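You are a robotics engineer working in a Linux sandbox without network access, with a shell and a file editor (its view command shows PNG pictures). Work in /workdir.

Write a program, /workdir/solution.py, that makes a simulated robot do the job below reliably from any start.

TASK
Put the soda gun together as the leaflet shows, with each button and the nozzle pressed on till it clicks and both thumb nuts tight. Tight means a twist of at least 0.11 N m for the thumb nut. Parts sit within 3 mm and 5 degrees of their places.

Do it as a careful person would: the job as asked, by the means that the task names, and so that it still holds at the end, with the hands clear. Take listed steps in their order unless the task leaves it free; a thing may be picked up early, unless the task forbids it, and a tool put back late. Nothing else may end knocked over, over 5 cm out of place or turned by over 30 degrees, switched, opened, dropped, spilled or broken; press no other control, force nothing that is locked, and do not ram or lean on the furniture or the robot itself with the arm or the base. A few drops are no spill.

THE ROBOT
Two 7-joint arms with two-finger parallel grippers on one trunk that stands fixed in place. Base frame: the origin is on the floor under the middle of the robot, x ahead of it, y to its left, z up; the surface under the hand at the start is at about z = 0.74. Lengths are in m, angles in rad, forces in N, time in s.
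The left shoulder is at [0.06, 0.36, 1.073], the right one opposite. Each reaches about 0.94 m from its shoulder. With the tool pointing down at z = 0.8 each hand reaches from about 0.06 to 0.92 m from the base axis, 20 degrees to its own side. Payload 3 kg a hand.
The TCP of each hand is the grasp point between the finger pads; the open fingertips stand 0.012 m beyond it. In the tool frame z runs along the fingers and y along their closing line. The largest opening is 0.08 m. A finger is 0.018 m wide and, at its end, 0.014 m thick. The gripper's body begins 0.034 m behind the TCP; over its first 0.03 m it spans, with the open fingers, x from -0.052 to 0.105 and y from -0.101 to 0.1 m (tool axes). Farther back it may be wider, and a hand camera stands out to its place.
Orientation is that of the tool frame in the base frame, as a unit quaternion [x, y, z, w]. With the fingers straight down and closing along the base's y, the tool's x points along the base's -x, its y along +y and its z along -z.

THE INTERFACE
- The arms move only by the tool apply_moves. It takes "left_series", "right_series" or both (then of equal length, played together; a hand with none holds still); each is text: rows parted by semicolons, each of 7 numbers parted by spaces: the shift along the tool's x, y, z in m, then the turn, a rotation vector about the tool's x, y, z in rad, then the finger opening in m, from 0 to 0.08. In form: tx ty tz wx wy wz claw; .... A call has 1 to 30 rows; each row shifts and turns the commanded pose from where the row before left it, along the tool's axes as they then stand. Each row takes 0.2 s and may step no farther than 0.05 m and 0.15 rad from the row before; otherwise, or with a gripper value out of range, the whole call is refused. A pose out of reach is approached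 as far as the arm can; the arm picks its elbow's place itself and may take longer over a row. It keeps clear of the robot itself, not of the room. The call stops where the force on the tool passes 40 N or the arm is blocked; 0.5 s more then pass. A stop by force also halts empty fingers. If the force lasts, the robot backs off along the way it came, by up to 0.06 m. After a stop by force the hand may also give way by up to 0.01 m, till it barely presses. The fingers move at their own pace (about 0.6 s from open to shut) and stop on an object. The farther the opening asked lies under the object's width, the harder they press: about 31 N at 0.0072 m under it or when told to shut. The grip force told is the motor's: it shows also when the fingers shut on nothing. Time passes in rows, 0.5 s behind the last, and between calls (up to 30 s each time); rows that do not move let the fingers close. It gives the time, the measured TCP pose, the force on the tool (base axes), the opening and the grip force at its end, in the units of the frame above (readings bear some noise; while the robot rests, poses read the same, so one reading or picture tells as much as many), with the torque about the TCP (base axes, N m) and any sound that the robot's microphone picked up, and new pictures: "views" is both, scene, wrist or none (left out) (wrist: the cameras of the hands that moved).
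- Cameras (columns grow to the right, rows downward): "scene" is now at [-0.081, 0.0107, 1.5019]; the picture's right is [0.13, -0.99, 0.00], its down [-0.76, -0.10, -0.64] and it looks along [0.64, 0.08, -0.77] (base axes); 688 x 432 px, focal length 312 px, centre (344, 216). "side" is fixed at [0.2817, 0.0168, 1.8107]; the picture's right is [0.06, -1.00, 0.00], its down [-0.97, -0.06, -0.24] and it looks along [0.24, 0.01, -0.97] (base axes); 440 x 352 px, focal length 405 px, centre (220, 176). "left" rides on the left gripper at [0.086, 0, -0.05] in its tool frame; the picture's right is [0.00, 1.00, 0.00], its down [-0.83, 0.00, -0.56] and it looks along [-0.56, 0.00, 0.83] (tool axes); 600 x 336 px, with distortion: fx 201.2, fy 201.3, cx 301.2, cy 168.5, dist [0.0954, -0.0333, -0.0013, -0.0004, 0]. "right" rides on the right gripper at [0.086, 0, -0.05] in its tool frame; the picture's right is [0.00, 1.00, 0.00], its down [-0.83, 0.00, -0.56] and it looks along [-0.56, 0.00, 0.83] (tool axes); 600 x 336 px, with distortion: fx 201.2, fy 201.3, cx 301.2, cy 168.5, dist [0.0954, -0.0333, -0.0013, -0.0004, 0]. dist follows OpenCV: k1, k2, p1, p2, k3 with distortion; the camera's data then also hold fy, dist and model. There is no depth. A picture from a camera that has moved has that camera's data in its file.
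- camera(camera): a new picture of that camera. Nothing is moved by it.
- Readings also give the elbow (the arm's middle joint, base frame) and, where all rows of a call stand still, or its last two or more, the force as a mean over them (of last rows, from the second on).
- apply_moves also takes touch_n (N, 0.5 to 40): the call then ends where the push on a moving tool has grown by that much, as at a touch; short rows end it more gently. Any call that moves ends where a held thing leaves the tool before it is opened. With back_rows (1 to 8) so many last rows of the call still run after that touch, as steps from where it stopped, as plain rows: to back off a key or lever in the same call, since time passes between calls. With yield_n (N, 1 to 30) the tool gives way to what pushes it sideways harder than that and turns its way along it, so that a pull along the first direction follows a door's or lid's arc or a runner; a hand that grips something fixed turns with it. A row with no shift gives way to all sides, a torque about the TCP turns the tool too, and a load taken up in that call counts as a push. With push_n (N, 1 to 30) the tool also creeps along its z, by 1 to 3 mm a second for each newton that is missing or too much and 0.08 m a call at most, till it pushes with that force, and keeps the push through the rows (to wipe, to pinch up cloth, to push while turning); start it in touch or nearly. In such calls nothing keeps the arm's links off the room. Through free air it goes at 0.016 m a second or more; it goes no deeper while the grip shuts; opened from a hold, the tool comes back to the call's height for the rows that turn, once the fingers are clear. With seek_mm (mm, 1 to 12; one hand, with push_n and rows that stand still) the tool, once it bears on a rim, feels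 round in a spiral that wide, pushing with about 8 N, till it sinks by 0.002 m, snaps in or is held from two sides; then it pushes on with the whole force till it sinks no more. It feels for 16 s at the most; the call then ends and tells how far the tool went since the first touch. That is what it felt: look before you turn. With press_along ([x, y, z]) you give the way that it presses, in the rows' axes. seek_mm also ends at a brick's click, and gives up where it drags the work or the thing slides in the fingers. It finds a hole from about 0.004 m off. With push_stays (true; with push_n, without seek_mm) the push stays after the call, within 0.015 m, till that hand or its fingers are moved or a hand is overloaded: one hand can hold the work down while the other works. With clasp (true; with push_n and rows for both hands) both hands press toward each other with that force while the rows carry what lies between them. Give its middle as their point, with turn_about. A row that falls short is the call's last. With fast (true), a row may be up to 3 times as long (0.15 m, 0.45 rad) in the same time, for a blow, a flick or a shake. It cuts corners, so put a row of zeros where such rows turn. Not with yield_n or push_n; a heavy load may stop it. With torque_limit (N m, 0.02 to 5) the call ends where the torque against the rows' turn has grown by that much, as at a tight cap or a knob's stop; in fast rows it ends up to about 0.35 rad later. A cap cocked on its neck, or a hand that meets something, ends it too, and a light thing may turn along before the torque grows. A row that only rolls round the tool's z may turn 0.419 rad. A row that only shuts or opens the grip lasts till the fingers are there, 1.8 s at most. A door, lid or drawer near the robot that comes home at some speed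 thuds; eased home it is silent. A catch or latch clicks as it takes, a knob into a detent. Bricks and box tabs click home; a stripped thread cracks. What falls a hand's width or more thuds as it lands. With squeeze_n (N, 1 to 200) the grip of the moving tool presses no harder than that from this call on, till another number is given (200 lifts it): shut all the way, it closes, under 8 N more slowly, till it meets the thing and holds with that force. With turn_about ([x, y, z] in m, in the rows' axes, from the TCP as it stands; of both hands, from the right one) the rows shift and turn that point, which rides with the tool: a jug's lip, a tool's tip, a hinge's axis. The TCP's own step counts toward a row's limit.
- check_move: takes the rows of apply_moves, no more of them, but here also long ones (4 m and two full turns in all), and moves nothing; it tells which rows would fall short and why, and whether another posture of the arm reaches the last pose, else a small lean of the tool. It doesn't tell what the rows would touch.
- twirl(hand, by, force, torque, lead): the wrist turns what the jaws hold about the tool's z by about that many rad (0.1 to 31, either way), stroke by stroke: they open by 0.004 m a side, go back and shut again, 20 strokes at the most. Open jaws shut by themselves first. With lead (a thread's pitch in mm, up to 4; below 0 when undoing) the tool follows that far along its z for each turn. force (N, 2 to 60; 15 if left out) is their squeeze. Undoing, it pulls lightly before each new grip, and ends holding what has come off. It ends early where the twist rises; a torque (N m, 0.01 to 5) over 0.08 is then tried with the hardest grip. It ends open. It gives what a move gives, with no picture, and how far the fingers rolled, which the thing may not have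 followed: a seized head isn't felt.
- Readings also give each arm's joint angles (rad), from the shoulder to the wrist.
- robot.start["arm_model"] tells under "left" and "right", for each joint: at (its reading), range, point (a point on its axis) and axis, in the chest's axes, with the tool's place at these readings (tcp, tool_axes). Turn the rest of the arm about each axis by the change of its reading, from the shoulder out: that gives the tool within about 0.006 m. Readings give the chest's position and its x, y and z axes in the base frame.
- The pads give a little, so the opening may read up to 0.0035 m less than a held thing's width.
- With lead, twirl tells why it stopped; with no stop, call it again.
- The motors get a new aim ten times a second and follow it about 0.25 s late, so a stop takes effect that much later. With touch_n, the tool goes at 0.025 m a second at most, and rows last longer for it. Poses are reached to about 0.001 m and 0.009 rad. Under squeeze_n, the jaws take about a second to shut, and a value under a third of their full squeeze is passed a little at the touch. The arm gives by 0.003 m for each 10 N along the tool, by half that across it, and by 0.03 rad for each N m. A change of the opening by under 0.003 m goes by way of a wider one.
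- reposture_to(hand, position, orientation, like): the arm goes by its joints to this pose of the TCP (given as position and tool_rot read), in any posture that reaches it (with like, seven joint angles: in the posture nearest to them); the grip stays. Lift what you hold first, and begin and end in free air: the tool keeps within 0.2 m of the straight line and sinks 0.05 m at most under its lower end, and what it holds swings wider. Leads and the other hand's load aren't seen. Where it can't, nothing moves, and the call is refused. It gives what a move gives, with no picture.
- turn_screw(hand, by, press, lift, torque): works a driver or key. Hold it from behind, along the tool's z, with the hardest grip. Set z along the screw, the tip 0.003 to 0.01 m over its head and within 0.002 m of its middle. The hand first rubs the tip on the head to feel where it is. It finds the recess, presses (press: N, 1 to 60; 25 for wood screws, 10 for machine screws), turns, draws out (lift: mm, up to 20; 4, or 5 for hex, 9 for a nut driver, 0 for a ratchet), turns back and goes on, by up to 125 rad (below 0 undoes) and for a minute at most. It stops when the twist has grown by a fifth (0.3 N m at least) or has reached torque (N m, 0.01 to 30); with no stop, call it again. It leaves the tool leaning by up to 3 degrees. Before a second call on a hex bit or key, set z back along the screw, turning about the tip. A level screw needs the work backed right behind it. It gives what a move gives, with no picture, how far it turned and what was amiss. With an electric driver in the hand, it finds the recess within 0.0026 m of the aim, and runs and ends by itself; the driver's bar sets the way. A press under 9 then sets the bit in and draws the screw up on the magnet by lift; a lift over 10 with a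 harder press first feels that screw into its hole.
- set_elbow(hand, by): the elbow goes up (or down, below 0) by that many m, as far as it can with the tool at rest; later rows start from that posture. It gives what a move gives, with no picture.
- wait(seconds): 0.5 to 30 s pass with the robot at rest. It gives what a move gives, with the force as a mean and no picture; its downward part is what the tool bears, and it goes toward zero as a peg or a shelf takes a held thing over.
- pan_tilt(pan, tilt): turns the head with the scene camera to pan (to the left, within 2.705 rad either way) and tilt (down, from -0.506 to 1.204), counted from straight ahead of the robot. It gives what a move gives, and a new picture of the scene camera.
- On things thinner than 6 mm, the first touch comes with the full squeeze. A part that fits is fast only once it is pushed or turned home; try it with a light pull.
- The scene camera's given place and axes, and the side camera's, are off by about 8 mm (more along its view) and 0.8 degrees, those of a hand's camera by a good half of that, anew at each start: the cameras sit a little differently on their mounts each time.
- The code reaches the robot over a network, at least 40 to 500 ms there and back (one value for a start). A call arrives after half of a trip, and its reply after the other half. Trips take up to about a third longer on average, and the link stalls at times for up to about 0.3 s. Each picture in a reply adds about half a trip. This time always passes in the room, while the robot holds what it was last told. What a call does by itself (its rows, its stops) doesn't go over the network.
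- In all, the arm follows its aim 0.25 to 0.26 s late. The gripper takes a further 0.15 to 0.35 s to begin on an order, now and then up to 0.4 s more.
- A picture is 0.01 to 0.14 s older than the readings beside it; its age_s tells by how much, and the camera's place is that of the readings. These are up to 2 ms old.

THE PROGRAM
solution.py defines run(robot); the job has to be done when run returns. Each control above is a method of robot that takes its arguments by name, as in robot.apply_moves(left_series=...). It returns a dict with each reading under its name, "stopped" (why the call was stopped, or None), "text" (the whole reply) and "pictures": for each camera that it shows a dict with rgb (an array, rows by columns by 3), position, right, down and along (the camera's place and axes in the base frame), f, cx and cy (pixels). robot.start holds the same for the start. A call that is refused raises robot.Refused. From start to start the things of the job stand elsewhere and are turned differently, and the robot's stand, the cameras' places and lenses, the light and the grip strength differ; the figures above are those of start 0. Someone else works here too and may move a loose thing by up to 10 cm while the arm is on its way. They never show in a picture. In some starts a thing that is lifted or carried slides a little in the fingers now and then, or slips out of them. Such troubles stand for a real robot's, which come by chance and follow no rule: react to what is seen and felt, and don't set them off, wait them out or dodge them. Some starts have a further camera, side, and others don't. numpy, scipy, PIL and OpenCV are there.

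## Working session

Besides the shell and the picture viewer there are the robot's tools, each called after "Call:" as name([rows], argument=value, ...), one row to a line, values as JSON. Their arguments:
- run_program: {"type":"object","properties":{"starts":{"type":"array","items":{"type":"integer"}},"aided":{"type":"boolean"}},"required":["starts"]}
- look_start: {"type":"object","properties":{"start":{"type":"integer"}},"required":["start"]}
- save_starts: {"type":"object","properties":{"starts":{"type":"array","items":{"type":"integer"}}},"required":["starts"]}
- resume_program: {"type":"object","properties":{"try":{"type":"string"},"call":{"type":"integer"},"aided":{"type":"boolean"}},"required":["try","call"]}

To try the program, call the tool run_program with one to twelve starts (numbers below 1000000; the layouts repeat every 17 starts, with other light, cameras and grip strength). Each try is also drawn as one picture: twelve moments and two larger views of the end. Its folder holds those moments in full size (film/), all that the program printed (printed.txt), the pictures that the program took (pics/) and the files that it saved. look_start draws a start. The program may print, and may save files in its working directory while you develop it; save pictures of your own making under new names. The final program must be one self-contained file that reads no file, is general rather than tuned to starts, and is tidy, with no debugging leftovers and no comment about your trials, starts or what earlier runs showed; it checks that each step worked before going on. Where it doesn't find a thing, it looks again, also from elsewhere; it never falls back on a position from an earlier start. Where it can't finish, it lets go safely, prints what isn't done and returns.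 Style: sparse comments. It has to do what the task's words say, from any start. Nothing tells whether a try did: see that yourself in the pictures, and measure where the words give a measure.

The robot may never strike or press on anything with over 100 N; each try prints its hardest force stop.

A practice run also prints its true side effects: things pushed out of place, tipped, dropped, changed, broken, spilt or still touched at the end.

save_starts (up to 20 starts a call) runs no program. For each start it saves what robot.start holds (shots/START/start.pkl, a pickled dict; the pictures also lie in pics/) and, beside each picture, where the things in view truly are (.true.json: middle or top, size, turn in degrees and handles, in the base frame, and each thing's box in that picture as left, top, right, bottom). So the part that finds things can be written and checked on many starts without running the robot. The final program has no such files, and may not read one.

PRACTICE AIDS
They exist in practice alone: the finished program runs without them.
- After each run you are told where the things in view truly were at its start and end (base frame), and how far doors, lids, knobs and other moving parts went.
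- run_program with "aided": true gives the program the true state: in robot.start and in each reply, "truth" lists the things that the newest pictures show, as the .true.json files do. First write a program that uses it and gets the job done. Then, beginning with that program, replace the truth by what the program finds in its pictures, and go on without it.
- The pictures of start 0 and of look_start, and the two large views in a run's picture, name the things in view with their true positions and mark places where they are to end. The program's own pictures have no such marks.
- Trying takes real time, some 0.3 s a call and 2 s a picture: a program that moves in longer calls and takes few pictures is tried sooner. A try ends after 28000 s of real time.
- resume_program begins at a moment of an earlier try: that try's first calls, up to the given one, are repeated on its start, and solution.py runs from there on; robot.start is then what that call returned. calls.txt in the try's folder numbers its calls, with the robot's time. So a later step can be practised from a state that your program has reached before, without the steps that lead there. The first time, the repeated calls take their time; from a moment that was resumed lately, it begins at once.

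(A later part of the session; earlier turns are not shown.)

```bash
cd /workdir; cat dev/p0_head.py dev/p1_view.py dev/p2_shape.py
```

```text
"""Assemble the soda gun: six buttons, the plate, two thumb nuts and the nozzle."""
from collections import namedtuple

import cv2
import numpy as np
from scipy import ndimage
from scipy.optimize import least_squares
from scipy.spatial import ConvexHull
from scipy.spatial.transform import Rotation

MM = 0.001
UP = np.array([0.0, 0.0, 1.0])
TABLE = 0.74

# The hand, in its tool frame.
CAMERA_AT = np.array([0.086, 0.0, -0.05])
CAMERA_AXES = np.array([[0.0, -0.8269, -0.5623], [1.0, 0.0, 0.0], [0.0, -0.5623, 0.8269]])
FINGERTIP, PAD_MIDDLE = 0.012, 0.005
OPEN, SHUT = 0.08, 0.0


class Trouble(Exception):
    """A step did not work."""


def spin(yaw):
    return np.array([[np.cos(yaw), -np.sin(yaw), 0], [np.sin(yaw), np.cos(yaw), 0], [0, 0, 1]])


class Pose(namedtuple("Pose", "p yaw pitch roll", defaults=(0.0, 0.0))):
    """A hand with its fingers down. At yaw 0 the camera is on the robot's side; a positive pitch lowers it."""

    @property
    def axes(self):
        return Rotation.from_euler("ZYX", [self.yaw, np.pi - self.pitch, self.roll]).as_matrix()

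    def shifted(self, by):
        return self._replace(p=self.p + by)


def wrap(angle, about=0.0):
    return about + (angle - about + np.pi) % (2 * np.pi) - np.pi


def heading(yaw):
    return np.array([np.cos(yaw), np.sin(yaw), 0.0])


def gap(a, b):
    return float(np.hypot(a[0] - b[0], a[1] - b[1]))


# ---------------------------------------------------------------- pictures

WOOD = np.array([1.0, 0.76, 0.5])
ANY = (-999, -998, 998, 999)

# Hue, saturation, brightness against the wood, and chroma.
# A span fades in over its first two figures and out over its last two.
COLOURS = {
    "red": ((-12, -2, 11, 17), (0.15, 0.3, 1, 2), ANY),
    "green": ((65, 95, 140, 165), (0.08, 0.2, 1, 2), ANY),
    "blue": ((195, 215, 235, 250), (0.1, 0.25, 1, 2), ANY),
    "yellow": ((38, 43, 52, 62), (0.25, 0.45, 1, 2), ANY),
    "white": (ANY, (-2, -1, 0.18, 0.36), (0.4, 0.7, 8, 9)),
    "orange": ((13, 19, 25, 29), (0.3, 0.55, 1, 2), ANY),
    "nut": ((31, 36, 56, 66), (0.4, 0.68, 1, 2), ANY),
    "plate": (ANY, (-2, -1, 0.15, 0.33), (0.25, 0.45, 8, 9)),
    "nozzle": (ANY, ANY, (-2, -1, 0.7, 1.1), (-2, -1, 0.1, 0.3)),
    "grey": (ANY, (-2, -1, 0.1, 0.45), ANY),
    "wood": ((21, 27, 35, 41), (0.15, 0.27, 0.66, 0.8), (0.1, 0.2, 8, 9)),
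}


class View:
    """A hand camera's picture. Its mount holds the camera's errors: shift, turn and the swell of outlines."""

    def __init__(self, picture, opening, mount):
        self.rgb = np.asarray(picture["rgb"], np.float32)
        self.given_at = np.array(picture["position"], float)
        axes = np.array([picture["right"], picture["down"], picture["along"]], float).T
        self.given_axes = Rotation.from_matrix(axes).as_matrix()
        self.focal = np.array([picture["f"], picture.get("fy", picture["f"])], float)
        self.centre = np.array([picture["cx"], picture["cy"]], float) - 0.5
        self.dist = np.array(picture.get("dist", np.zeros(5)), float)
        self.tool_axes = Rotation.from_matrix(self.given_axes @ CAMERA_AXES.T).as_matrix()
        self.tool_at = self.given_at - self.tool_axes @ CAMERA_AT
        self.mount = mount
        self.follow_mount()

        self.clear = np.ones(self.rgb.shape[:2], np.float32)
        for solid in finger_solids(opening):
            corners = self.project(solid @ self.tool_axes.T + self.tool_at)
            cv2.fillConvexPoly(self.clear, cv2.convexHull(corners.astype(np.int32)), 0)

        # Colours are measured against the table's wood, which takes out the light and the camera's cast.
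        smooth = cv2.GaussianBlur(self.rgb, (0, 0), 0.6) + 3
        hsv = cv2.cvtColor(smooth, cv2.COLOR_RGB2HSV)
        warm = (abs(hsv[..., 0] - 30) < 18) & (hsv[..., 1] > 0.3) & (hsv[..., 2] > 30)
        wood = np.median(smooth[warm] / smooth[warm][:, 1:2], 0) * np.median(smooth[warm][:, 1]) if warm.any() else WOOD * 99
        hue, saturation, light = cv2.split(cv2.cvtColor(np.float32(smooth * WOOD / wood), cv2.COLOR_RGB2HSV))
        self.channels, self.layers = ((hue + 30) % 360 - 30, saturation, light, saturation * light), {}

    def layer(self, name):
        """How well each pixel matches the named colour, from 0 to 1."""
        if name not in self.layers:
            matches = [np.interp(c, span, (0, 1, 1, 0)) for c, span in zip(self.channels, COLOURS[name])]
            self.layers[name] = np.prod(matches, 0).astype(np.float32)
        return self.layers[name]

    def follow_mount(self):
        self.at = self.given_at + self.given_axes @ self.mount[:3]
        self.axes = self.given_axes @ Rotation.from_rotvec(self.mount[3:6]).as_matrix()

    def flat(self, points):
        local = (points - self.at) @ self.axes
        return local[..., :2] / np.maximum(local[..., 2:], 1e-3)

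    def project(self, points):
        flat = self.flat(points)
        x, y = flat[..., 0], flat[..., 1]
        k1, k2, p1, p2, k3 = self.dist
        r2 = np.minimum(x * x + y * y, 3.0)
        gain = 1 + r2 * (k1 + r2 * (k2 + r2 * k3))
        bent = np.stack([x * gain + 2 * p1 * x * y + p2 * (r2 + 2 * x * x),
                         y * gain + 2 * p2 * x * y + p1 * (r2 + 2 * y * y)], -1)
        return bent * self.focal + self.centre


def sample(image, pixels, method=cv2.INTER_LINEAR):
    """The image at a two-dimensional array of pixels; zero outside."""
    return cv2.remap(image, pixels.astype(np.float32), None, method)


def finger_solids(opening):
    def section(depth, inner, outer, z, side):
        return [(x, side * (opening / 2 + y), z) for x in (depth, -depth) for y in (inner, outer)]

    for side in (1, -1):
        yield np.array(section(0.012, -0.004, 0.016, 0.014, side) + section(0.012, -0.004, 0.018, -0.012, side))
        yield np.array(section(0.012, -0.002, 0.018, -0.008, side) + section(0.02, 0.012, 0.05, -0.05, side))


# ---------------------------------------------------------------- shapes (sizes in mm)

def ring(radius, z, u=0.0, v=0.0):
    angles = np.linspace(0, 2 * np.pi, 40, endpoint=False)
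    return np.c_[u + radius * np.cos(angles), v + radius * np.sin(angles), np.full(40, z)] * MM


def post(*profile):
    return np.vstack([ring(radius, z) for radius, z in profile])


def rod(height, *profile):
    return post(*profile)[:, [2, 0, 1]] + UP * height * MM


def block(us, vs, zs):
    return np.array([(u, v, z) for u in us for v in vs for z in zs]) * MM


def pad(u, v, *profile):
    return np.vstack([ring(radius, z, i * u, j * v) for i in (1, -1) for j in (1, -1) for radius, z in profile])


# A shape is convex solids whose outline is seen, solids that only hide it, and the rims of holes.
# One that has fallen over also has its tilt, and the height of the place to grip.
Shape = namedtuple("Shape", "solids hiding holes tilt grip", defaults=([], [], 0.0, 0.0))


def tipped(shape, grip, degrees):
    """The shape with its top tilted toward u, resting on the table with the place to grip over its origin."""
    turn = Rotation.from_euler("y", degrees, degrees=True)
    solids = [turn.apply(solid - UP * grip * MM) for solid in shape.solids]
    lift = -np.vstack(solids)[:, 2].min()
    return Shape([solid + UP * lift for solid in solids], tilt=np.radians(abs(degrees)), grip=lift)


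# In the gun's frame u runs to the spigot and v to the left of that; seats are in the leaflet's order.
SEATS = {"red": (26, -13), "green": (0, -13), "blue": (-26, -13),
         "yellow": (26, 13), "white": (0, 13), "orange": (-26, 13)}
STUDS = [(55, 0), (-55, 0)]
GUN_TOP = 0.066

GUN = Shape([pad(56, 18, (9, 28), (11.1, 29), (12, 31), (12, 63), (11.1, 65), (9, 66)),
             rod(47, (11, 68), (11, 81), (10, 82)),
             rod(47, (17.9, -68), (16.8, -160), (14.5, -176)),
             rod(47, (20.1, -119.5), (20.1, -134)),
             block((49.6, -169.3), (35.6, -35.6), (0, 6)),
             block((18.9, 41.9), (58, -58), (0, 6)),
             block((-138.2, -161.4), (58, -58), (0, 6))],
            [rod(47, (14, -170), (14, -210)), block((-140, -120), (26, -26), (0, 35)),
             block((-55, 40), (26, -26), (0, 30))] + [post((2.6, 67), (2.6, 82)) + [u * MM, 0, 0] for u, _ in STUDS])
BUTTON = Shape([post((7.75, 1), (7.75, 16), (6.8, 17)), post((9.5, 0), (9.5, 1.5))])
NUT = Shape([post((10.3, 10), (11, 10.7), (11, 19.3), (10.3, 20)), post((5.7, 0), (5.7, 10))])
PLATE = Shape([block((66, -66), (29, -29), (6.5, 9))],
              [block((66, -66), (side * 29, side * 25), (0, 6.5)) for side in (1, -1)],
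              [ring(8.4, 9, *seat) for seat in SEATS.values()] + [ring(3.1, 9, *stud) for stud in STUDS])
NOZZLE = Shape([rod(15.5, (16.3, -27), (16.3, 3.5), (10.4, 27))])
NOZZLE_REST = Shape([block((-34, 16), (25, -25), (-10, 4))])

# The ways in which a part can lie, the right way first.
STANCES = {"button": [BUTTON, tipped(BUTTON, 12, 96), tipped(BUTTON, 12, 180)],
           "nut": [NUT, tipped(NUT, 15, 62), tipped(NUT, 15, 90), tipped(NUT, 15, 180)],
           "plate": [PLATE],
           "nozzle": [NOZZLE, tipped(NOZZLE, 15.5, 90), tipped(NOZZLE, 15.5, -90)]}


def kind_of(name):
    return "button" if name in SEATS else name.split()[-1]


def is_round(shape):
    """Whether the shape is the same from all sides."""
    spread = (np.vstack(shape.solids)[:, :2] ** 2).mean(0)
    return abs(spread[0] / spread[1] - 1) < 1e-6


class Thing:
    """A shape standing at a place."""

    def __init__(self, shape, p, yaw=0.0):
        self.shape, self.p, self.yaw = shape, np.array(p, float), yaw

    def world(self, points):
        return points @ spin(self.yaw).T + self.p

    def local(self, points):
        return (points - self.p) @ spin(self.yaw)

    def point(self, u, v, z):
        return self.world(np.array([u, v, z]) * MM)


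def outline(view, thing, others=()):
    """Points of the thing's visible outline (in its own frame), their pixels and outward normals."""
    def hull(owner, solid):
        flat = view.flat(owner.world(solid)) * view.focal
        order = cv2.convexHull(flat.astype(np.float32), returnPoints=False)[:, 0]
        return solid[order], flat[order]

    shape = thing.shape
    rims = [hull(thing, solid) for solid in shape.solids + shape.holes]
    covers = [hull(owner, solid)[1] for owner in (thing, *others) for solid in owner.shape.solids + owner.shape.hiding
              if owner is thing or owner.p[2] + solid[:, 2].max() > thing.p[2] + 0.003]
    found = []
    for index, (corners, flat) in enumerate(rims):
        is_hole = index >= len(shape.solids)
        lengths = np.linalg.norm(np.roll(flat, -1, 0) - flat, axis=1) + 1e-9
        ends = np.cumsum(lengths)
        along = np.linspace(0, ends[-1], min(int(ends[-1] / 2) + 1, 200), endpoint=False)
        side = np.searchsorted(ends, along, "right")
        runs = np.roll(corners, -1, 0)[side] - corners[side]
        points = corners[side] + runs * (1 + (along - ends[side]) / lengths[side])[:, None]
        spots = view.flat(thing.world(points)) * view.focal
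        free = np.ones(len(points), bool)
        for other, cover in enumerate(covers):
            own = other < len(shape.solids) + len(shape.hiding)
            if not (own and (is_hole or other == index)):
                sides = np.roll(cover, -1, 0) - cover
                out = np.c_[sides[:, 1], -sides[:, 0]] / (np.linalg.norm(sides, axis=1)[:, None] + 1e-9)
                free &= (spots @ out.T - (cover * out).sum(1)).max(1) > (1.0 if own else 3.0)
        pixels = view.project(thing.world(points))
        ahead = view.project(thing.world(points + runs * 1e-3)) - pixels
        normals = np.c_[ahead[:, 1], -ahead[:, 0]] / (np.linalg.norm(ahead, axis=1)[:, None] + 1e-12)
        free &= sample(view.clear, (pixels[:, None] + normals[:, None] * [[-3], [3]])).min(1) > 0.99
        found.append((points[free], pixels[free], normals[free] * (-1 if is_hole else 1)))
    return [np.vstack(column) for column in zip(*found)]


def edges(image, pixels, normals, reach):
    """How far along each normal the nearest strong edge lies, and how strong it is."""
    steps = np.arange(-reach - 1, reach + 1.01, 0.25)
    line = pixels[:, None] + steps[:, None] * normals[:, None]
    aside = normals[:, None, ::-1] * [1, -1]
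    profile = np.atleast_3d(sum(sample(image, line + k * aside, cv2.INTER_CUBIC) for k in (-1, 0, 1)) / 3)
    slope, steps = np.linalg.norm(profile[:, 6:] - profile[:, :-6], axis=2), steps[3:-3]
    rows = np.arange(len(pixels))
    peak = np.argmax((slope * np.exp(-0.5 * (steps / reach) ** 2))[:, 1:-1], 1) + 1
    for _ in range(3):
        peak = np.clip(peak + np.sign(slope[rows, peak + 1] - slope[rows, peak - 1]).astype(int)
                       * (np.maximum(slope[rows, peak + 1], slope[rows, peak - 1]) > slope[rows, peak]),
                       1, len(steps) - 2)
    before, top, after = (slope[rows, peak + k] for k in (-1, 0, 1))
    between = np.clip(0.5 * (before - after) / np.minimum(before - 2 * top + after, -1e-6), -1, 1)
    return steps[peak] + 0.25 * between, top


def fit(views, thing, layer, reaches, others=(), mounts=(), lifted=False):
    """Moves the thing (and the given camera mounts) till its outline lies on the pictures' edges,
    first those of the named layer, then the fine ones. Returns the share of the outline that does."""
    def apply(values):
        thing.p, thing.yaw = values[:3].copy(), values[3]
        for index, mount in enumerate(mounts):
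            mount[:] = values[4 + 7 * index:11 + 7 * index]
        for view in views:
            view.follow_mount()

    def misses(values, seen, softness):
        apply(values)
        off = np.concatenate([(((view.project(thing.world(points)) - goals) * normals).sum(1) + view.mount[6]) * weights
                              for view, points, goals, normals, weights in seen])
        return np.r_[np.sign(off) * np.sqrt(np.log1p((off / softness) ** 2)), (values - expected) / spread]

    expected = np.r_[thing.p, thing.yaw, np.zeros(7 * len(mounts))]
    spread = np.r_[0.02, 0.02, 0.02 if lifted else 1e-6, 0.2, ([0.001] * 3 + [0.002] * 3 + [0.1]) * len(mounts)]
    share = 0.0
    for reach in reaches:
        seen, hits = [], []
        for view in views:
            points, pixels, normals = outline(view, thing, others)
            if len(points) > 5:
                off, strength = edges(view.layer(layer) * 100 if reach > 2.5 else view.rgb, pixels, normals, reach)
                seen.append((view, points, pixels + normals * off[:, None], normals, np.clip(strength / 25, 0, 1)))
                hits.append((abs(off - view.mount[6]) < 1) & (strength > 6))
        if not seen:
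            return 0.0
        share = np.concatenate(hits).mean()
        values = np.r_[thing.p, thing.yaw, np.ravel(mounts)]
        apply(least_squares(misses, values, x_scale=spread, args=(seen, max(0.4, reach / 5)), max_nfev=8).x)
    return share


def contrast(views, thing, layer, others=()):
    """How much stronger the layer is just inside the thing's outline than just outside."""
    results = []
    for view in views:
        _, pixels, normals = outline(view, thing, others)
        if len(pixels) > max(8, 0.4 * len(outline(view, thing)[0])):
            across = sample(view.layer(layer), pixels[:, None] + normals[:, None] * [[-3], [-1.5], [1.5], [3]])
            results.append(across[:, :2].mean() - across[:, 2:].mean())
    return sum(results) / max(len(results), min(len(views), 3))


def agreement(views, thing, others=()):
    """How closely the pictures' edges follow the thing's outline, from 0 to 1."""
    marks = [[0.0]]
    for view in views:
        _, pixels, normals = outline(view, thing, others)
        if len(pixels) > 5:
            off, strength = edges(view.rgb, pixels, normals, 1.5)
            marks.append(np.exp(-2 * (off - view.mount[6]) ** 2) * strength / (strength + 10))
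    return np.concatenate(marks).mean()
```

```bash
cd /workdir; cat dev/p3_find.py dev/p4_arm.py
```

```text
# ---------------------------------------------------------------- finding things

CELL = 0.002


def grid_over(xs, ys):
    return np.dstack(np.meshgrid(np.arange(*xs, CELL), np.arange(*ys, CELL), 0.0, indexing="ij"))


GRID = grid_over((0.26, 1.06), (-0.54, 0.7))
# The height at which a part is looked for, and the yaws to try.
SEARCHES = {"button": (0.01, [0]), "nut": (0.015, [0]),
            "plate": (0.009, np.radians(np.arange(0, 180, 5))), "nozzle": (0.024, np.radians(np.arange(0, 360, 10)))}


def from_above(views, layer, height, grid=GRID):
    """Each view's layer on a level plane over the table, masked where it is not seen."""
    maps = []
    for view in views:
        pixels = view.project(grid + UP * (TABLE + height))
        maps.append(np.where(sample(view.clear, pixels) > 0.99, sample(view.layer(layer), pixels), np.nan))
    return np.ma.masked_invalid(maps)


def heights_of(things, grid=GRID):
    """How high the things stand over the table, cell by cell."""
    heights = np.zeros(grid.shape[:2], np.float32)
    for solid in [thing.world(solid) for thing in things for solid in thing.shape.solids + thing.shape.hiding]:
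        footprint = np.zeros(heights.shape, np.uint8)
        corners = (solid - grid[0, 0])[:, 1::-1] / CELL * 16
        cv2.fillConvexPoly(footprint, cv2.convexHull(corners.astype(np.int32)), 1, shift=4)
        faces = ConvexHull(solid).equations
        roof, cells = faces[faces[:, 2] > 0.2], footprint > 0
        tops = (-(grid[cells][:, :2] @ roof[:, :2].T + roof[:, 3]) / roof[:, 2]).min(1)
        heights[cells] = np.maximum(heights[cells], tops - TABLE)
    return heights


def height_at(heights, points, grid=GRID):
    cells = np.clip(np.rint((points - grid[0, 0])[..., :2] / CELL), 0, np.array(heights.shape) - 1).astype(int)
    return heights[cells[..., 0], cells[..., 1]]


def distance_to(cells):
    return cv2.distanceTransform(np.uint8(~cells), cv2.DIST_L2, 3) * CELL


def stencil(shape, yaw):
    """Weights that set the shape's footprint against a band around it."""
    half = int(np.linalg.norm(np.vstack(shape.solids)[:, :2], axis=1).max() / CELL) + 7
    inside = np.zeros((2 * half + 1,) * 2, np.uint8)
    for index, solid in enumerate(shape.solids + shape.holes):
        corners = ((solid @ spin(yaw).T)[:, 1::-1] / CELL + half) * 16
        cv2.fillConvexPoly(inside, cv2.convexHull(corners.astype(np.int32)), int(index < len(shape.solids)), shift=4)
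    band = (inside == 0) & (distance_to(inside > 0) <= 0.009)
    return (inside / inside.sum() - band / band.sum()).astype(np.float32)


def peaks(image, shape, yaws, grid=GRID):
    """The few places where the shape's footprint stands out most in a map: (score, place, yaw)."""
    scores = np.array([cv2.filter2D(image.astype(np.float32), -1, stencil(shape, yaw)) for yaw in yaws])
    best = scores.max(0)
    cells = np.argwhere((best == ndimage.maximum_filter(best, 11)) & (best > 0.15))
    cells = sorted(map(tuple, cells), key=lambda cell: -best[cell])[:4]
    return [(best[cell], grid[cell] + UP * TABLE, yaws[scores[:, cell[0], cell[1]].argmax()]) for cell in cells]


def find_gun(views):
    maps = from_above(views, "grey", 0.047)
    image = maps.min(0).filled(0) * (maps.count(0) > 2)
    best, rating = None, 0.08
    for score, place, yaw in peaks(image, Shape(GUN.solids[:4]), np.radians(np.arange(0, 360, 5))):
        gun = Thing(GUN, place, yaw)
        score *= fit(views, gun, "grey", (10, 8, 6, 4, 3, 2.5))
        if score > rating:
            best, rating = gun, score
    return best


def best_stance(views, name, place, yaw, others, fallen):
    """The part fitted at about that place: the right way up or, if it may have fallen, in any stance."""
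    kind, colour = kind_of(name), name.split()[-1]
    best, rating = None, -1.0
    for shape in STANCES[kind][:None if fallen else 1]:
        turns = [0] if is_round(shape) or kind == "plate" else range(0, 360, 30 if shape.tilt else 180)
        for turn in turns:
            thing = Thing(shape, place, yaw + np.radians(turn))
            thing.p -= spin(thing.yaw) @ (np.vstack(shape.solids).mean(0) * [1, 1, 0])
            fit(views, thing, colour, (4, 2.5, 2, 1.5) if shape.tilt else (6, 4, 3, 2, 1.5), others,
                lifted=kind == "nozzle" or place[2] > TABLE + GUN_TOP / 2)
            mark = agreement(views, thing, others) + 0.08 * (shape.tilt == 0)
            if mark > rating and gap(thing.p, place) < 0.014 and abs(thing.p[2] - place[2]) < 0.02:
                best, rating = thing, mark
    return best, rating


def find_part(views, name, others, clutter, grid=GRID, fallen=False, level=0.0):
    """The best match for a part at that level, by its colour and its outline; None if there is no fair one."""
    colour = name.split()[-1]
    height, yaws = SEARCHES[kind_of(name)]
    maps = from_above(views, colour, level + height, grid)
    image = maps.sum(0).filled(0) / np.maximum(maps.count(0), min(len(views), 3))
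    floor = heights_of(others, grid)
    image[floor > level + (0.01 if fallen and (level or colour not in ("white", "plate", "nozzle")) else 0)] = 0
    best, rating = None, 0.06
    for score, place, yaw in peaks(image, STANCES[kind_of(name)][0], yaws, grid):
        if height_at(clutter, place) < 0.02 and 0.6 * score > rating:
            place[2] += np.clip(height_at(floor, place, grid), level, level + 0.01)
            thing, mark = best_stance(views, name, place, yaw, others, fallen)
            match = score * mark * contrast(views, thing, colour, others) if thing else 0
            if match > rating:
                best, rating = thing, match
    return best


def still_there(view, part, name, others):
    """False if the view should show the part at its place and doesn't."""
    return len(outline(view, part, others)[0]) < 25 or contrast([view], part, name.split()[-1], others) > 0.05


def map_leaflets(views, gun):
    """Heights of the leaflets, which lean back from their front edge."""
    paper = from_above(views, "plate", 0.0).mean(0).filled(0) > 0.6
    paper = ndimage.binary_opening(paper & (heights_of([gun]) == 0) & (GRID[..., 0] > 0.6), np.ones((3, 75)))
    return np.minimum(1.4 * CELL * np.cumsum(np.maximum.accumulate(paper, 0), 0), 0.27)


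def map_strangers(views, known):
    """Heights of whatever stands on the table apart from the known cells."""
    solid = from_above(views, "wood", 0.03).max(0).filled(1) < 0.6
    solid = ndimage.binary_opening(solid & (distance_to(known) > 0.035) & (GRID[..., 0] > 0.4), np.ones((3, 3)))
    return 0.07 * (distance_to(solid) < 0.008)


# ---------------------------------------------------------------- arms

STILL = np.zeros(6)


class Link:
    """The robot and its newest reply."""

    def __init__(self, robot):
        self.robot, self.reply = robot, robot.start

    def call(self, name, **arguments):
        try:
            self.reply = getattr(self.robot, name)(**arguments)
        except self.robot.Refused as refusal:
            raise Trouble(f"refused: {refusal}") from refusal
        return self.reply


class Arm:
    """One arm, steered from its measured pose."""

    def __init__(self, link, side):
        self.link, self.side = link, side
        self.sign = 1 if side == "left" else -1
        self.shoulder = np.array([0.06, 0.36 * self.sign, 1.073])
        self.rest = Pose(np.array([0.4, 0.39 * self.sign, 1.15]), 0.0)
        self.claw = OPEN
        self.mount = np.zeros(7)
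        self.offset, self.skew = np.zeros(3), np.eye(3)

    def read(self, name):
        return np.array(self.link.reply[f"{self.side}_{name}"], float)

    @property
    def at(self):
        return self.read("position") + self.offset

    @property
    def axes(self):
        return self.skew @ Rotation.from_quat(self.read("tool_rot")).as_matrix()

    @property
    def width(self):
        return float(self.read("gripper_width"))

    @property
    def pose(self):
        axes = self.axes
        wrist_yaw = self.bearing(self.at) + self.sign * self.read("joint angles")[6]
        yaw = wrap(np.arctan2(-axes[1, 0], -axes[0, 0]), wrist_yaw)
        return Pose(self.at, yaw, -np.arcsin(axes[2, 0]), np.arctan2(-axes[2, 1], -axes[2, 2]))

    def bearing(self, p):
        return float(np.arctan2(p[1] - self.shoulder[1], p[0] - self.shoulder[0]))

    def twist(self, pose):
        """About what the last joint reads in that pose; it goes from -3.65 to 2.08."""
        return wrap(self.sign * (pose.yaw - self.bearing(pose.p)), -np.pi / 4)

    def spare_reach(self, pose):
        fingers = pose.axes[:, 2]
        flange = pose.p - 0.207 * fingers - self.shoulder
        along = flange @ fingers
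        return 0.719 - np.hypot(along, np.linalg.norm(flange - along * fingers) - 0.088)

    def within_reach(self, pose, spare=0.02):
        """The pose, drawn toward the shoulder as far as needed."""
        return pose.shifted(heading(self.bearing(pose.p)) * min(self.spare_reach(pose) - spare, 0))

    def strain(self, pose):
        """How awkward the pose is: 1 at a limit of the reach or of the wrist, or by the other arm's rest."""
        spare, twist = self.spare_reach(pose), self.twist(pose)
        outward = pose.axes[:, 2] @ heading(self.bearing(pose.p))
        return (np.interp(spare, (0.002, 0.007, 0.02, 0.06, 0.42, 0.48), (1, 0.3, 0.05, 0, 0, 1))
                + np.interp(twist + 1.5 * pose.pitch * np.sin(twist), (-3.3, -2.6, -0.3, 1.5, 1.9), (1, 0.05, 0, 0.04, 1))
                + np.interp(outward + 1.4 * spare, (0.62, 0.9), (0, 1))
                + np.interp(gap(pose.p, self.rest.p * [1, -1, 1]), (0.27, 0.35, 0.6), (1, 0.15, 0)))

    def way(self, start, goal, step):
        """Poses along a straight line, turning the way that the last joint allows."""
        angles = np.array(start[1:])
        turn = np.array([self.bearing(goal.p) + self.sign * self.twist(goal), goal.pitch, goal.roll]) - angles
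        count = int(np.linalg.norm(goal.p - start.p) / step + abs(turn).sum() / 0.14) + 1
        spare = min(self.spare_reach(start), self.spare_reach(goal), 0.02) - 0.001
        return [self.within_reach(Pose(start.p + share * (goal.p - start.p), *angles + share * turn), spare)
                for share in np.arange(1, count + 1) / count]

    def play(self, rows, **options):
        series = "; ".join(" ".join(f"{v:.5f}" for v in (*row, self.claw)) for row in rows)
        return self.link.call("apply_moves", **{f"{self.side}_series": series}, **options)

    def rows_to(self, goal, step):
        at, axes, rows = self.at, self.axes, []
        for pose in self.way(self.pose, goal, step):
            rows.append([*axes.T @ (pose.p - at), *Rotation.from_matrix(axes.T @ pose.axes).as_rotvec()])
            at, axes = pose.p, pose.axes
        return rows + [STILL]

    def move(self, goal, **options):
        """Goes in a straight line and comes to rest."""
        rows = self.rows_to(goal, 0.04)
        for first in range(0, len(rows), 30):
            self.play(rows[first:first + 30], **options)
            self.check_stop()

    def check_stop(self):
        if self.link.reply["stopped"]:
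            raise Trouble(f"the {self.side} arm was stopped: {self.link.reply['stopped']}")

    def miss(self, goal):
        turn = Rotation.from_matrix(self.axes.T @ goal.axes).magnitude()
        return max(np.linalg.norm(goal.p - self.at), 0.06 * turn)

    def go(self, goal, within=0.006, **options):
        """Moves, and corrects what is left."""
        for _ in range(8 if within < 0.002 else 3):
            if self.miss(goal) < within:
                return
            self.move(goal, **options)
        if self.miss(goal) > within + 0.002:
            raise Trouble(f"the {self.side} arm does not reach {goal.p.round(3)}")

    def straighten(self, goal=None):
        """Goes by the joints to the goal, or stays, with the elbow over the line from shoulder to wrist."""
        pose, like = goal or self.pose, self.read("joint angles")
        like[[0, 2, 4, 6]] = -self.sign * self.bearing(pose.p), 0, 0, self.twist(pose)
        turn = Rotation.from_matrix(self.skew.T @ pose.axes).as_quat()
        try:
            self.link.call("reposture_to", hand=self.side, position=(pose.p - self.offset).tolist(),
                           orientation=turn.tolist(), like=like.tolist())
        except Trouble:
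            self.link.call("set_elbow", hand=self.side, by=0.3)
        else:
            self.check_stop()

    def set_claw(self, opening):
        self.claw = opening
        self.play([STILL] * 3)

    def feel_to(self, goal, force):
        """Goes on till the goal or a touch; tells whether it touched."""
        rows = self.rows_to(goal, 0.01)
        return bool(self.play(rows, touch_n=force)["stopped"])

    def press(self, way, force, seek):
        """Feels for the fit, pushes home and eases off again; tells whether something clicked."""
        reply = self.play([STILL] * 3, push_n=force, seek_mm=seek, press_along=(self.axes.T @ way).round(4).tolist())
        clicked = "snap" in str(reply.get("heard"))
        self.ease(way)
        return clicked

    def ease(self, way):
        give = 0.00015 * (1 + (way @ self.axes[:, 2]) ** 2)
        for _ in range(5):
            push = -self.read("force") @ way
            if push > 2.5:
                self.play([[*self.axes.T @ way * (1 - push) * give, 0, 0, 0], STILL, STILL])

    def look(self):
        picture = self.play([STILL], views="wrist")["pictures"].get(self.side)
        if picture is None:
            picture = self.link.robot.camera(camera=self.side)["pictures"][self.side]
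        view = View(picture, self.width, self.mount)
        # A picture tells the pose more finely than the readings do.
        self.offset = view.tool_at - self.read("position")
        self.skew = view.tool_axes @ Rotation.from_quat(self.read("tool_rot")).as_matrix().T
        return view
```

```bash
cd /workdir; cat dev/p5_plan.py dev/p6_bench.py
```

```text
# ---------------------------------------------------------------- choosing grips

# How a part is held: the TCP's place ahead of and over the part's foot, the hand's lean, its yaws against
# the part's when taking and when putting, and how far it pitches in between.
Hold = namedtuple("Hold", "cost ahead height pitch roll takes puts turn", defaults=(0.0,))
Plan = namedtuple("Plan", "cost arm hold take put target")

NUTS = ["front nut", "rear nut"]
ORDER = [*SEATS, "plate", *NUTS, "nozzle"]
# The width read on a part, and the opening on the way to it.
GRIPS = {"button": (0.0145, 0.032), "nut": (0.021, 0.038), "plate": (0.0575, OPEN), "nozzle": (0.0303, 0.056)}
PITCHES = (0, 0.1, -0.1, 0.2, -0.2, 0.3, -0.3, 0.4, -0.4, 0.5, -0.5, -0.6)
LEAN_ON_TABLE = np.array([-0.85, 0.5])
ALL_ROUND = np.radians(np.arange(0, 360, 10))
ASLANT = np.radians(np.arange(45, 360, 90))
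ENDWISE = (0, np.pi)


def seat_of(gun, name):
    """The part as it stands when it is home."""
    if name == "nozzle":
        return Thing(NOZZLE, gun.point(95, 0, 31.5), gun.yaw)
    if name == "plate":
        return Thing(PLATE, gun.point(0, 0, 66), gun.yaw)
    if name in SEATS:
        return Thing(BUTTON, gun.point(*SEATS[name], 67.5), gun.yaw)
    return Thing(NUT, gun.point(*STUDS[NUTS.index(name)], 75), gun.yaw)


def holds_for(kind, seating):
    """The holds that suit an upright part. Those for seating it are fewer than those for shifting it."""
    if kind == "nozzle" and seating:
        return [Hold(0, 0.003, 0.0225, pitch, 0, [np.pi], [np.pi]) for pitch in (0.42, 0.36)]
    if kind == "nozzle":
        return [Hold(abs(pitch), 0, 0.0225, pitch, 0, [yaw], [yaw]) for pitch in PITCHES[:7] for yaw in ENDWISE]
    if kind == "plate":
        return [Hold(abs(pitch) + 3 * abs(ahead), ahead, 0.015 + 0.009 * abs(pitch), pitch, 0, ENDWISE, ENDWISE)
                for pitch in PITCHES[:7] for ahead in (0, 0.02, -0.02, 0.04, -0.04)]
    height, pitches = (0.0195, [0] if seating else PITCHES) if kind == "nut" else (0.0165, PITCHES)
    # Over the gun a button is held aslant, between its neighbours.
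    puts = ASLANT if seating and kind == "button" else ALL_ROUND
    return [Hold(abs(pitch) * (1 if seating else 0.4) + abs(roll) + 15 * higher, 0,
                 height + higher + 0.004 * abs(pitch) + 0.016 * abs(roll), pitch, roll, ALL_ROUND, puts)
            for pitch in pitches for roll in ([0] if seating else (0, 0.2, -0.2))
            for higher in ((0, 0.003) if seating else (0, 0.003, 0.005))]


def holds_when_tipped(shape, righting):
    """The holds for a fallen part: to right it as far as the hand can pitch, or to shift it as it lies."""
    def hold(cost, pitch, yaw, puts, turn=0.0):
        corner = FINGERTIP * np.cos(pitch) + 0.009 * abs(np.sin(pitch))
        height = max(shape.grip + PAD_MIDDLE * np.cos(pitch), corner + 0.002)
        return Hold(cost, 0, height, pitch, 0, ALL_ROUND if is_round(shape) else [yaw], puts, turn)

    if righting:
        low, high = LEAN_ON_TABLE * min(shape.tilt / np.ptp(LEAN_ON_TABLE), 1)
        return [hold(0, low, 0, ALL_ROUND, high - low), hold(0, high, np.pi, ALL_ROUND, low - high)]
    return [hold(0.4 * abs(pitch) + 0.3 * abs(np.sin(yaw)), pitch, yaw, [yaw])
            for pitch in PITCHES for yaw in np.radians([0, 90, 180, 270])]


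def hand_on(thing, hold, yaw, turn=0.0):
    pose = Pose(thing.p + heading(yaw) * hold.ahead + UP * hold.height, yaw, hold.pitch + turn, hold.roll)
    return pose.shifted(-PAD_MIDDLE * pose.axes[:, 2] * [1, 1, 0])


def points_near(heights, p, radius=0.28):
    """Points on the tops and sides of what stands around p and is higher than it."""
    distances = np.linalg.norm(GRID[..., :2] - p[:2], axis=2)
    cells = (distances < np.where(heights > 0.03, radius, radius / 2)) & (heights > max(p[2] - TABLE + 0.001, 0))
    feet = cv2.erode(heights, np.ones((3, 3), np.uint8))
    steep = cells & (heights - feet > 0.004) & (distances < 0.16)
    cells[1::2] = cells[:, 1::2] = False
    points = [GRID[cells] + UP * heights[cells, None]]
    for depth in np.arange(0, 0.09, 0.005):
        steep &= heights - depth > feet
        points.append(GRID[steep] + UP * (heights[steep, None] - depth))
    return np.vstack(points) + UP * TABLE


def hand_boxes(opening):
    """The hand as boxes that run on backward: x from and to, half the width, and z of the front."""
    return [(-0.009, 0.009, opening / 2 + 0.014, FINGERTIP), (-0.011, 0.011, opening / 2 + 0.026, -0.01),
            (-0.021, 0.021, 0.103, -0.034), (-0.053, 0, 0.017, -0.044), (0.072, 0.108, 0.017, -0.047),
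            (0, 0.08, 0.007, -0.06), (-0.046, 0.046, 0.095, -0.1)]


def clearance(points, pose, opening):
    """The hand's distance from the points, and its body's from the table."""
    axes = pose.axes
    x, y, z = axes.T @ (points - pose.p).T
    least = 0.05
    for back, front, wide, lead in hand_boxes(opening):
        outside = np.array([np.maximum(back - x, x - front), abs(y) - wide, z - lead]).clip(0)
        least = np.sqrt((outside ** 2).sum(0).min(initial=least ** 2))
        if lead < -0.02:
            lowest = min(axes[2] @ (end, side, lead) for end in (back, front) for side in (wide, -wide))
            least = min(least, max(pose.p[2] + lowest - TABLE, 0))
    return least


def best_pose(arm, poses, points, opening):
    """The cost of the easiest of the poses, and that pose; a cost of 1 rules it out."""
    best = (1.0, None)
    for cost, pose in sorted(((arm.strain(pose), pose) for pose in poses), key=lambda pair: pair[0]):
        if cost < best[0]:
            cost += np.interp(clearance(points, pose, opening), (0.0005, 0.003, 0.008, 0.025), (1, 0.35, 0.08, 0))
            best = min(best, (cost, pose), key=lambda pair: pair[0])
    return best


def choose_plan(arms, holds, opening, part, around, target, beyond, limit=1.0):
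    """The best way for one arm to bring the part to the target; None if all cost more than the limit."""
    best = None
    for hold in sorted(holds, key=lambda hold: hold.cost):
        for arm in arms:
            if hold.cost < limit:
                puts = [hand_on(target, hold, target.yaw + yaw, hold.turn) for yaw in hold.puts]
                put_cost, put = best_pose(arm, puts, beyond, opening)
                if hold.cost + put_cost < limit:
                    takes = [hand_on(part, hold, part.yaw + yaw) for yaw in hold.takes]
                    take_cost, take = best_pose(arm, takes, around, opening)
                    if hold.cost + put_cost + take_cost < limit:
                        limit = hold.cost + put_cost + take_cost
                        best = Plan(limit, arm, hold, take, put, target)
    return best


# ---------------------------------------------------------------- the table

TRAVEL_HEIGHT = 0.14
SURVEY = [(0.52, 0.25, -0.5), (0.52, 0.02, -0.5), (0.68, 0.04, -0.3), (0.68, 0.25, -0.4)]


def aloft(pose):
    return pose.shifted(UP * max(TABLE + TRAVEL_HEIGHT - pose.p[2], 0))


def grid_around(p, span):
    return grid_over((p[0] - span, p[0] + span), (p[1] - span, p[1] + span))


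class Bench:
    """What is known to stand on the table, and getting about over it."""

    def __init__(self, robot):
        link = Link(robot)
        self.arms = [Arm(link, "right"), Arm(link, "left")]
        self.gun, self.loose, self.fitted = None, {}, {}
        self.disturbed = set()
        self.clutter = np.zeros(GRID.shape[:2], np.float32)

    def things(self, but=None):
        return [self.gun, *self.fitted.values(), *(part for name, part in self.loose.items() if name != but)]

    def heights(self, but=None):
        return np.maximum(self.clutter, heights_of(self.things(but)))

    def travel(self, arm, goal):
        """Takes the other arm out of the way, and this one up, across and down to the goal."""
        for other in self.arms:
            if other is not arm:
                self.park(other)
        self.cross(arm, goal)

    def park(self, arm):
        if arm.miss(arm.rest) > 0.03:
            self.cross(arm, arm.within_reach(aloft(arm.pose).shifted(UP * 0.03), 0.1))
            arm.straighten(arm.rest)
            arm.go(arm.rest)

    def cross(self, arm, goal):
        start, end = aloft(arm.pose), aloft(goal)
        arm.go(start)
        blocked = distance_to(self.clutter > TRAVEL_HEIGHT) < 0.125
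        if any(height_at(blocked, pose.p) for pose in arm.way(start, end, 0.02)):
            edge = GRID[blocked][:, 0].min()
            start, end = (pose.shifted([min(edge - pose.p[0], 0), 0, 0]) for pose in (start, end))
            arm.go(start)
        if abs(arm.twist(end) - arm.twist(start)) > 1.6:
            # A long turn is left to the last joint, or the elbow would swing out with it.
            start = arm.within_reach(Pose(start.p, start.yaw))
            arm.go(start)
            arm.straighten(Pose(start.p, arm.bearing(start.p) + arm.sign * arm.twist(end)))
        arm.go(end)
        if abs(arm.read("joint angles")[2]) > 0.4:
            arm.straighten()
        arm.go(aloft(goal))
        arm.go(goal)

    def look_from(self, arm, poses):
        views = []
        for pose in poses:
            self.travel(arm, arm.within_reach(pose))
            views.append(arm.look())
        return views

    def survey(self, shift=(0, 0)):
        return [view for arm in self.arms for view in self.look_from(arm, [
            Pose(np.array([x + shift[0], (y + shift[1]) * arm.sign, 1.03]), 0, pitch) for x, y, pitch in SURVEY])]

    def circle_gun(self):
        over = self.gun.point(-20, 0, 150)
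        return [view for arm in self.arms for view in self.look_from(arm, [
            Pose(over, arm.bearing(over) + arm.sign * turn, pitch)
            for turn, pitch in ((1.4, 0), (0, 0.25), (-1.2, -0.25), (-2.4, 0))])]

    def learn(self):
        """Finds the gun, uses it to measure how the hand cameras sit, and finds the parts."""
        mounts = [arm.mount for arm in self.arms]
        views = self.survey()
        self.gun = find_gun(views)
        if self.gun is None:
            views = self.survey((-0.06, 0.1))
            self.gun = find_gun(views)
        if self.gun is None:
            raise Trouble("the gun is not in sight")
        fit(views, self.gun, "grey", (5, 4, 3, 2, 2, 1.5), mounts=mounts)
        self.clutter = map_leaflets(views, self.gun)
        views += self.circle_gun()
        if fit(views, self.gun, "grey", (6, 4, 3, 2, 2, 1.5, 1.5), mounts=mounts) < 0.6:
            raise Trouble("the gun can't be measured")
        self.clutter = map_leaflets(views, self.gun)
        for name in ("nozzle", "plate", *SEATS, *NUTS):
            self.locate(name, views)
        nuts = [name for name in NUTS if name in self.loose]
        self.loose.update(zip(nuts, sorted(map(self.loose.get, nuts), key=lambda nut: -self.gun.local(nut.p)[0])))
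        self.clutter = np.maximum(self.clutter, map_strangers(views, self.heights() > 0))

    def locate(self, name, views, grid=GRID, level=0.0):
        """Notes where the views show the part; tells whether they do."""
        part = find_part(views, name, self.things(name), self.clutter, grid, name in self.disturbed, level)
        if part is None:
            return False
        self.loose[name] = part
        if name == "nozzle" and part.p[2] > TABLE + 0.005:
            self.clutter = np.maximum(self.clutter, heights_of([Thing(NOZZLE_REST, part.p, part.yaw)]))
        return True

    def search(self, name):
        """Looks the table over again, then the top of the gun, then the table from other places."""
        self.disturbed.add(name)
        views = self.survey()
        if not self.locate(name, views):
            close = self.circle_gun()
            if not (self.locate(name, close, grid_around(self.gun.p, 0.1), GUN_TOP)
                    or self.locate(name, close, grid_around(self.gun.p, 0.25))
                    or self.locate(name, self.survey((-0.06, 0.1)))):
                raise Trouble("it is not in sight")

    def viewpoints(self, arm, p, yaw):
        """Two poses that show the place from different sides, without glare and out of the hand's shadow."""
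        heights, points, choices = self.heights(), points_near(self.clutter, p, 0.3), []
        for way in arm.bearing(p) + arm.sign * np.arange(-2.6, 1.5, 0.4):
            for side in (0.1, -0.1):
                wanted = aloft(Pose(p + spin(way) @ (0.065, side, 0.12), way, -0.25))
                pose = arm.within_reach(wanted)
                eye = pose.p + pose.axes @ CAMERA_AT
                rays = np.linspace(p + ring(10, 12)[::5], eye, 60)
                hidden = (height_at(heights, rays) > rays[..., 2] - TABLE).any(0).mean()
                cost = (5 * hidden + 30 * gap(pose.p, wanted.p) + 5 * arm.strain(pose)
                        + 10 * (clearance(points, pose, OPEN) < 0.02) + 0.3 * abs(wrap(way - yaw)))
                choices.append((cost, eye, pose))
        _, eye, last = min(choices, key=lambda choice: choice[0])
        return min(choices, key=lambda choice: choice[0] + 25 * max(0.14 - gap(choice[1], eye), 0))[2], last

    def sight(self, name, arm, yaw):
        """Looks at the part from close by; tells whether it is still about there."""
        place = self.loose.pop(name).p
        level = GUN_TOP if place[2] > TABLE + GUN_TOP / 2 else 0.0
        views = self.look_from(arm, self.viewpoints(arm, place, yaw))
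        spans = (0.1 if name in ("plate", "nozzle") else 0.03, 0.2)
        return any(self.locate(name, views, grid_around(place, span), level) for span in spans)

    def free_spot(self, name, shape):
        """The shape as it would stand at a roomy place that both arms reach."""
        room = distance_to(self.heights(name) > 0)
        spots = grid_over((0.44, 0.6), (-0.25, 0.25)).reshape(-1, 3) + UP * TABLE
        worth = height_at(room, spots).clip(0, 0.09 if name == "plate" else 0.06) - 0.05 * abs(spots[:, 1])
        return Thing(shape, spots[(worth + 0.02 * spots[:, 0]).argmax()], self.gun.yaw)
```

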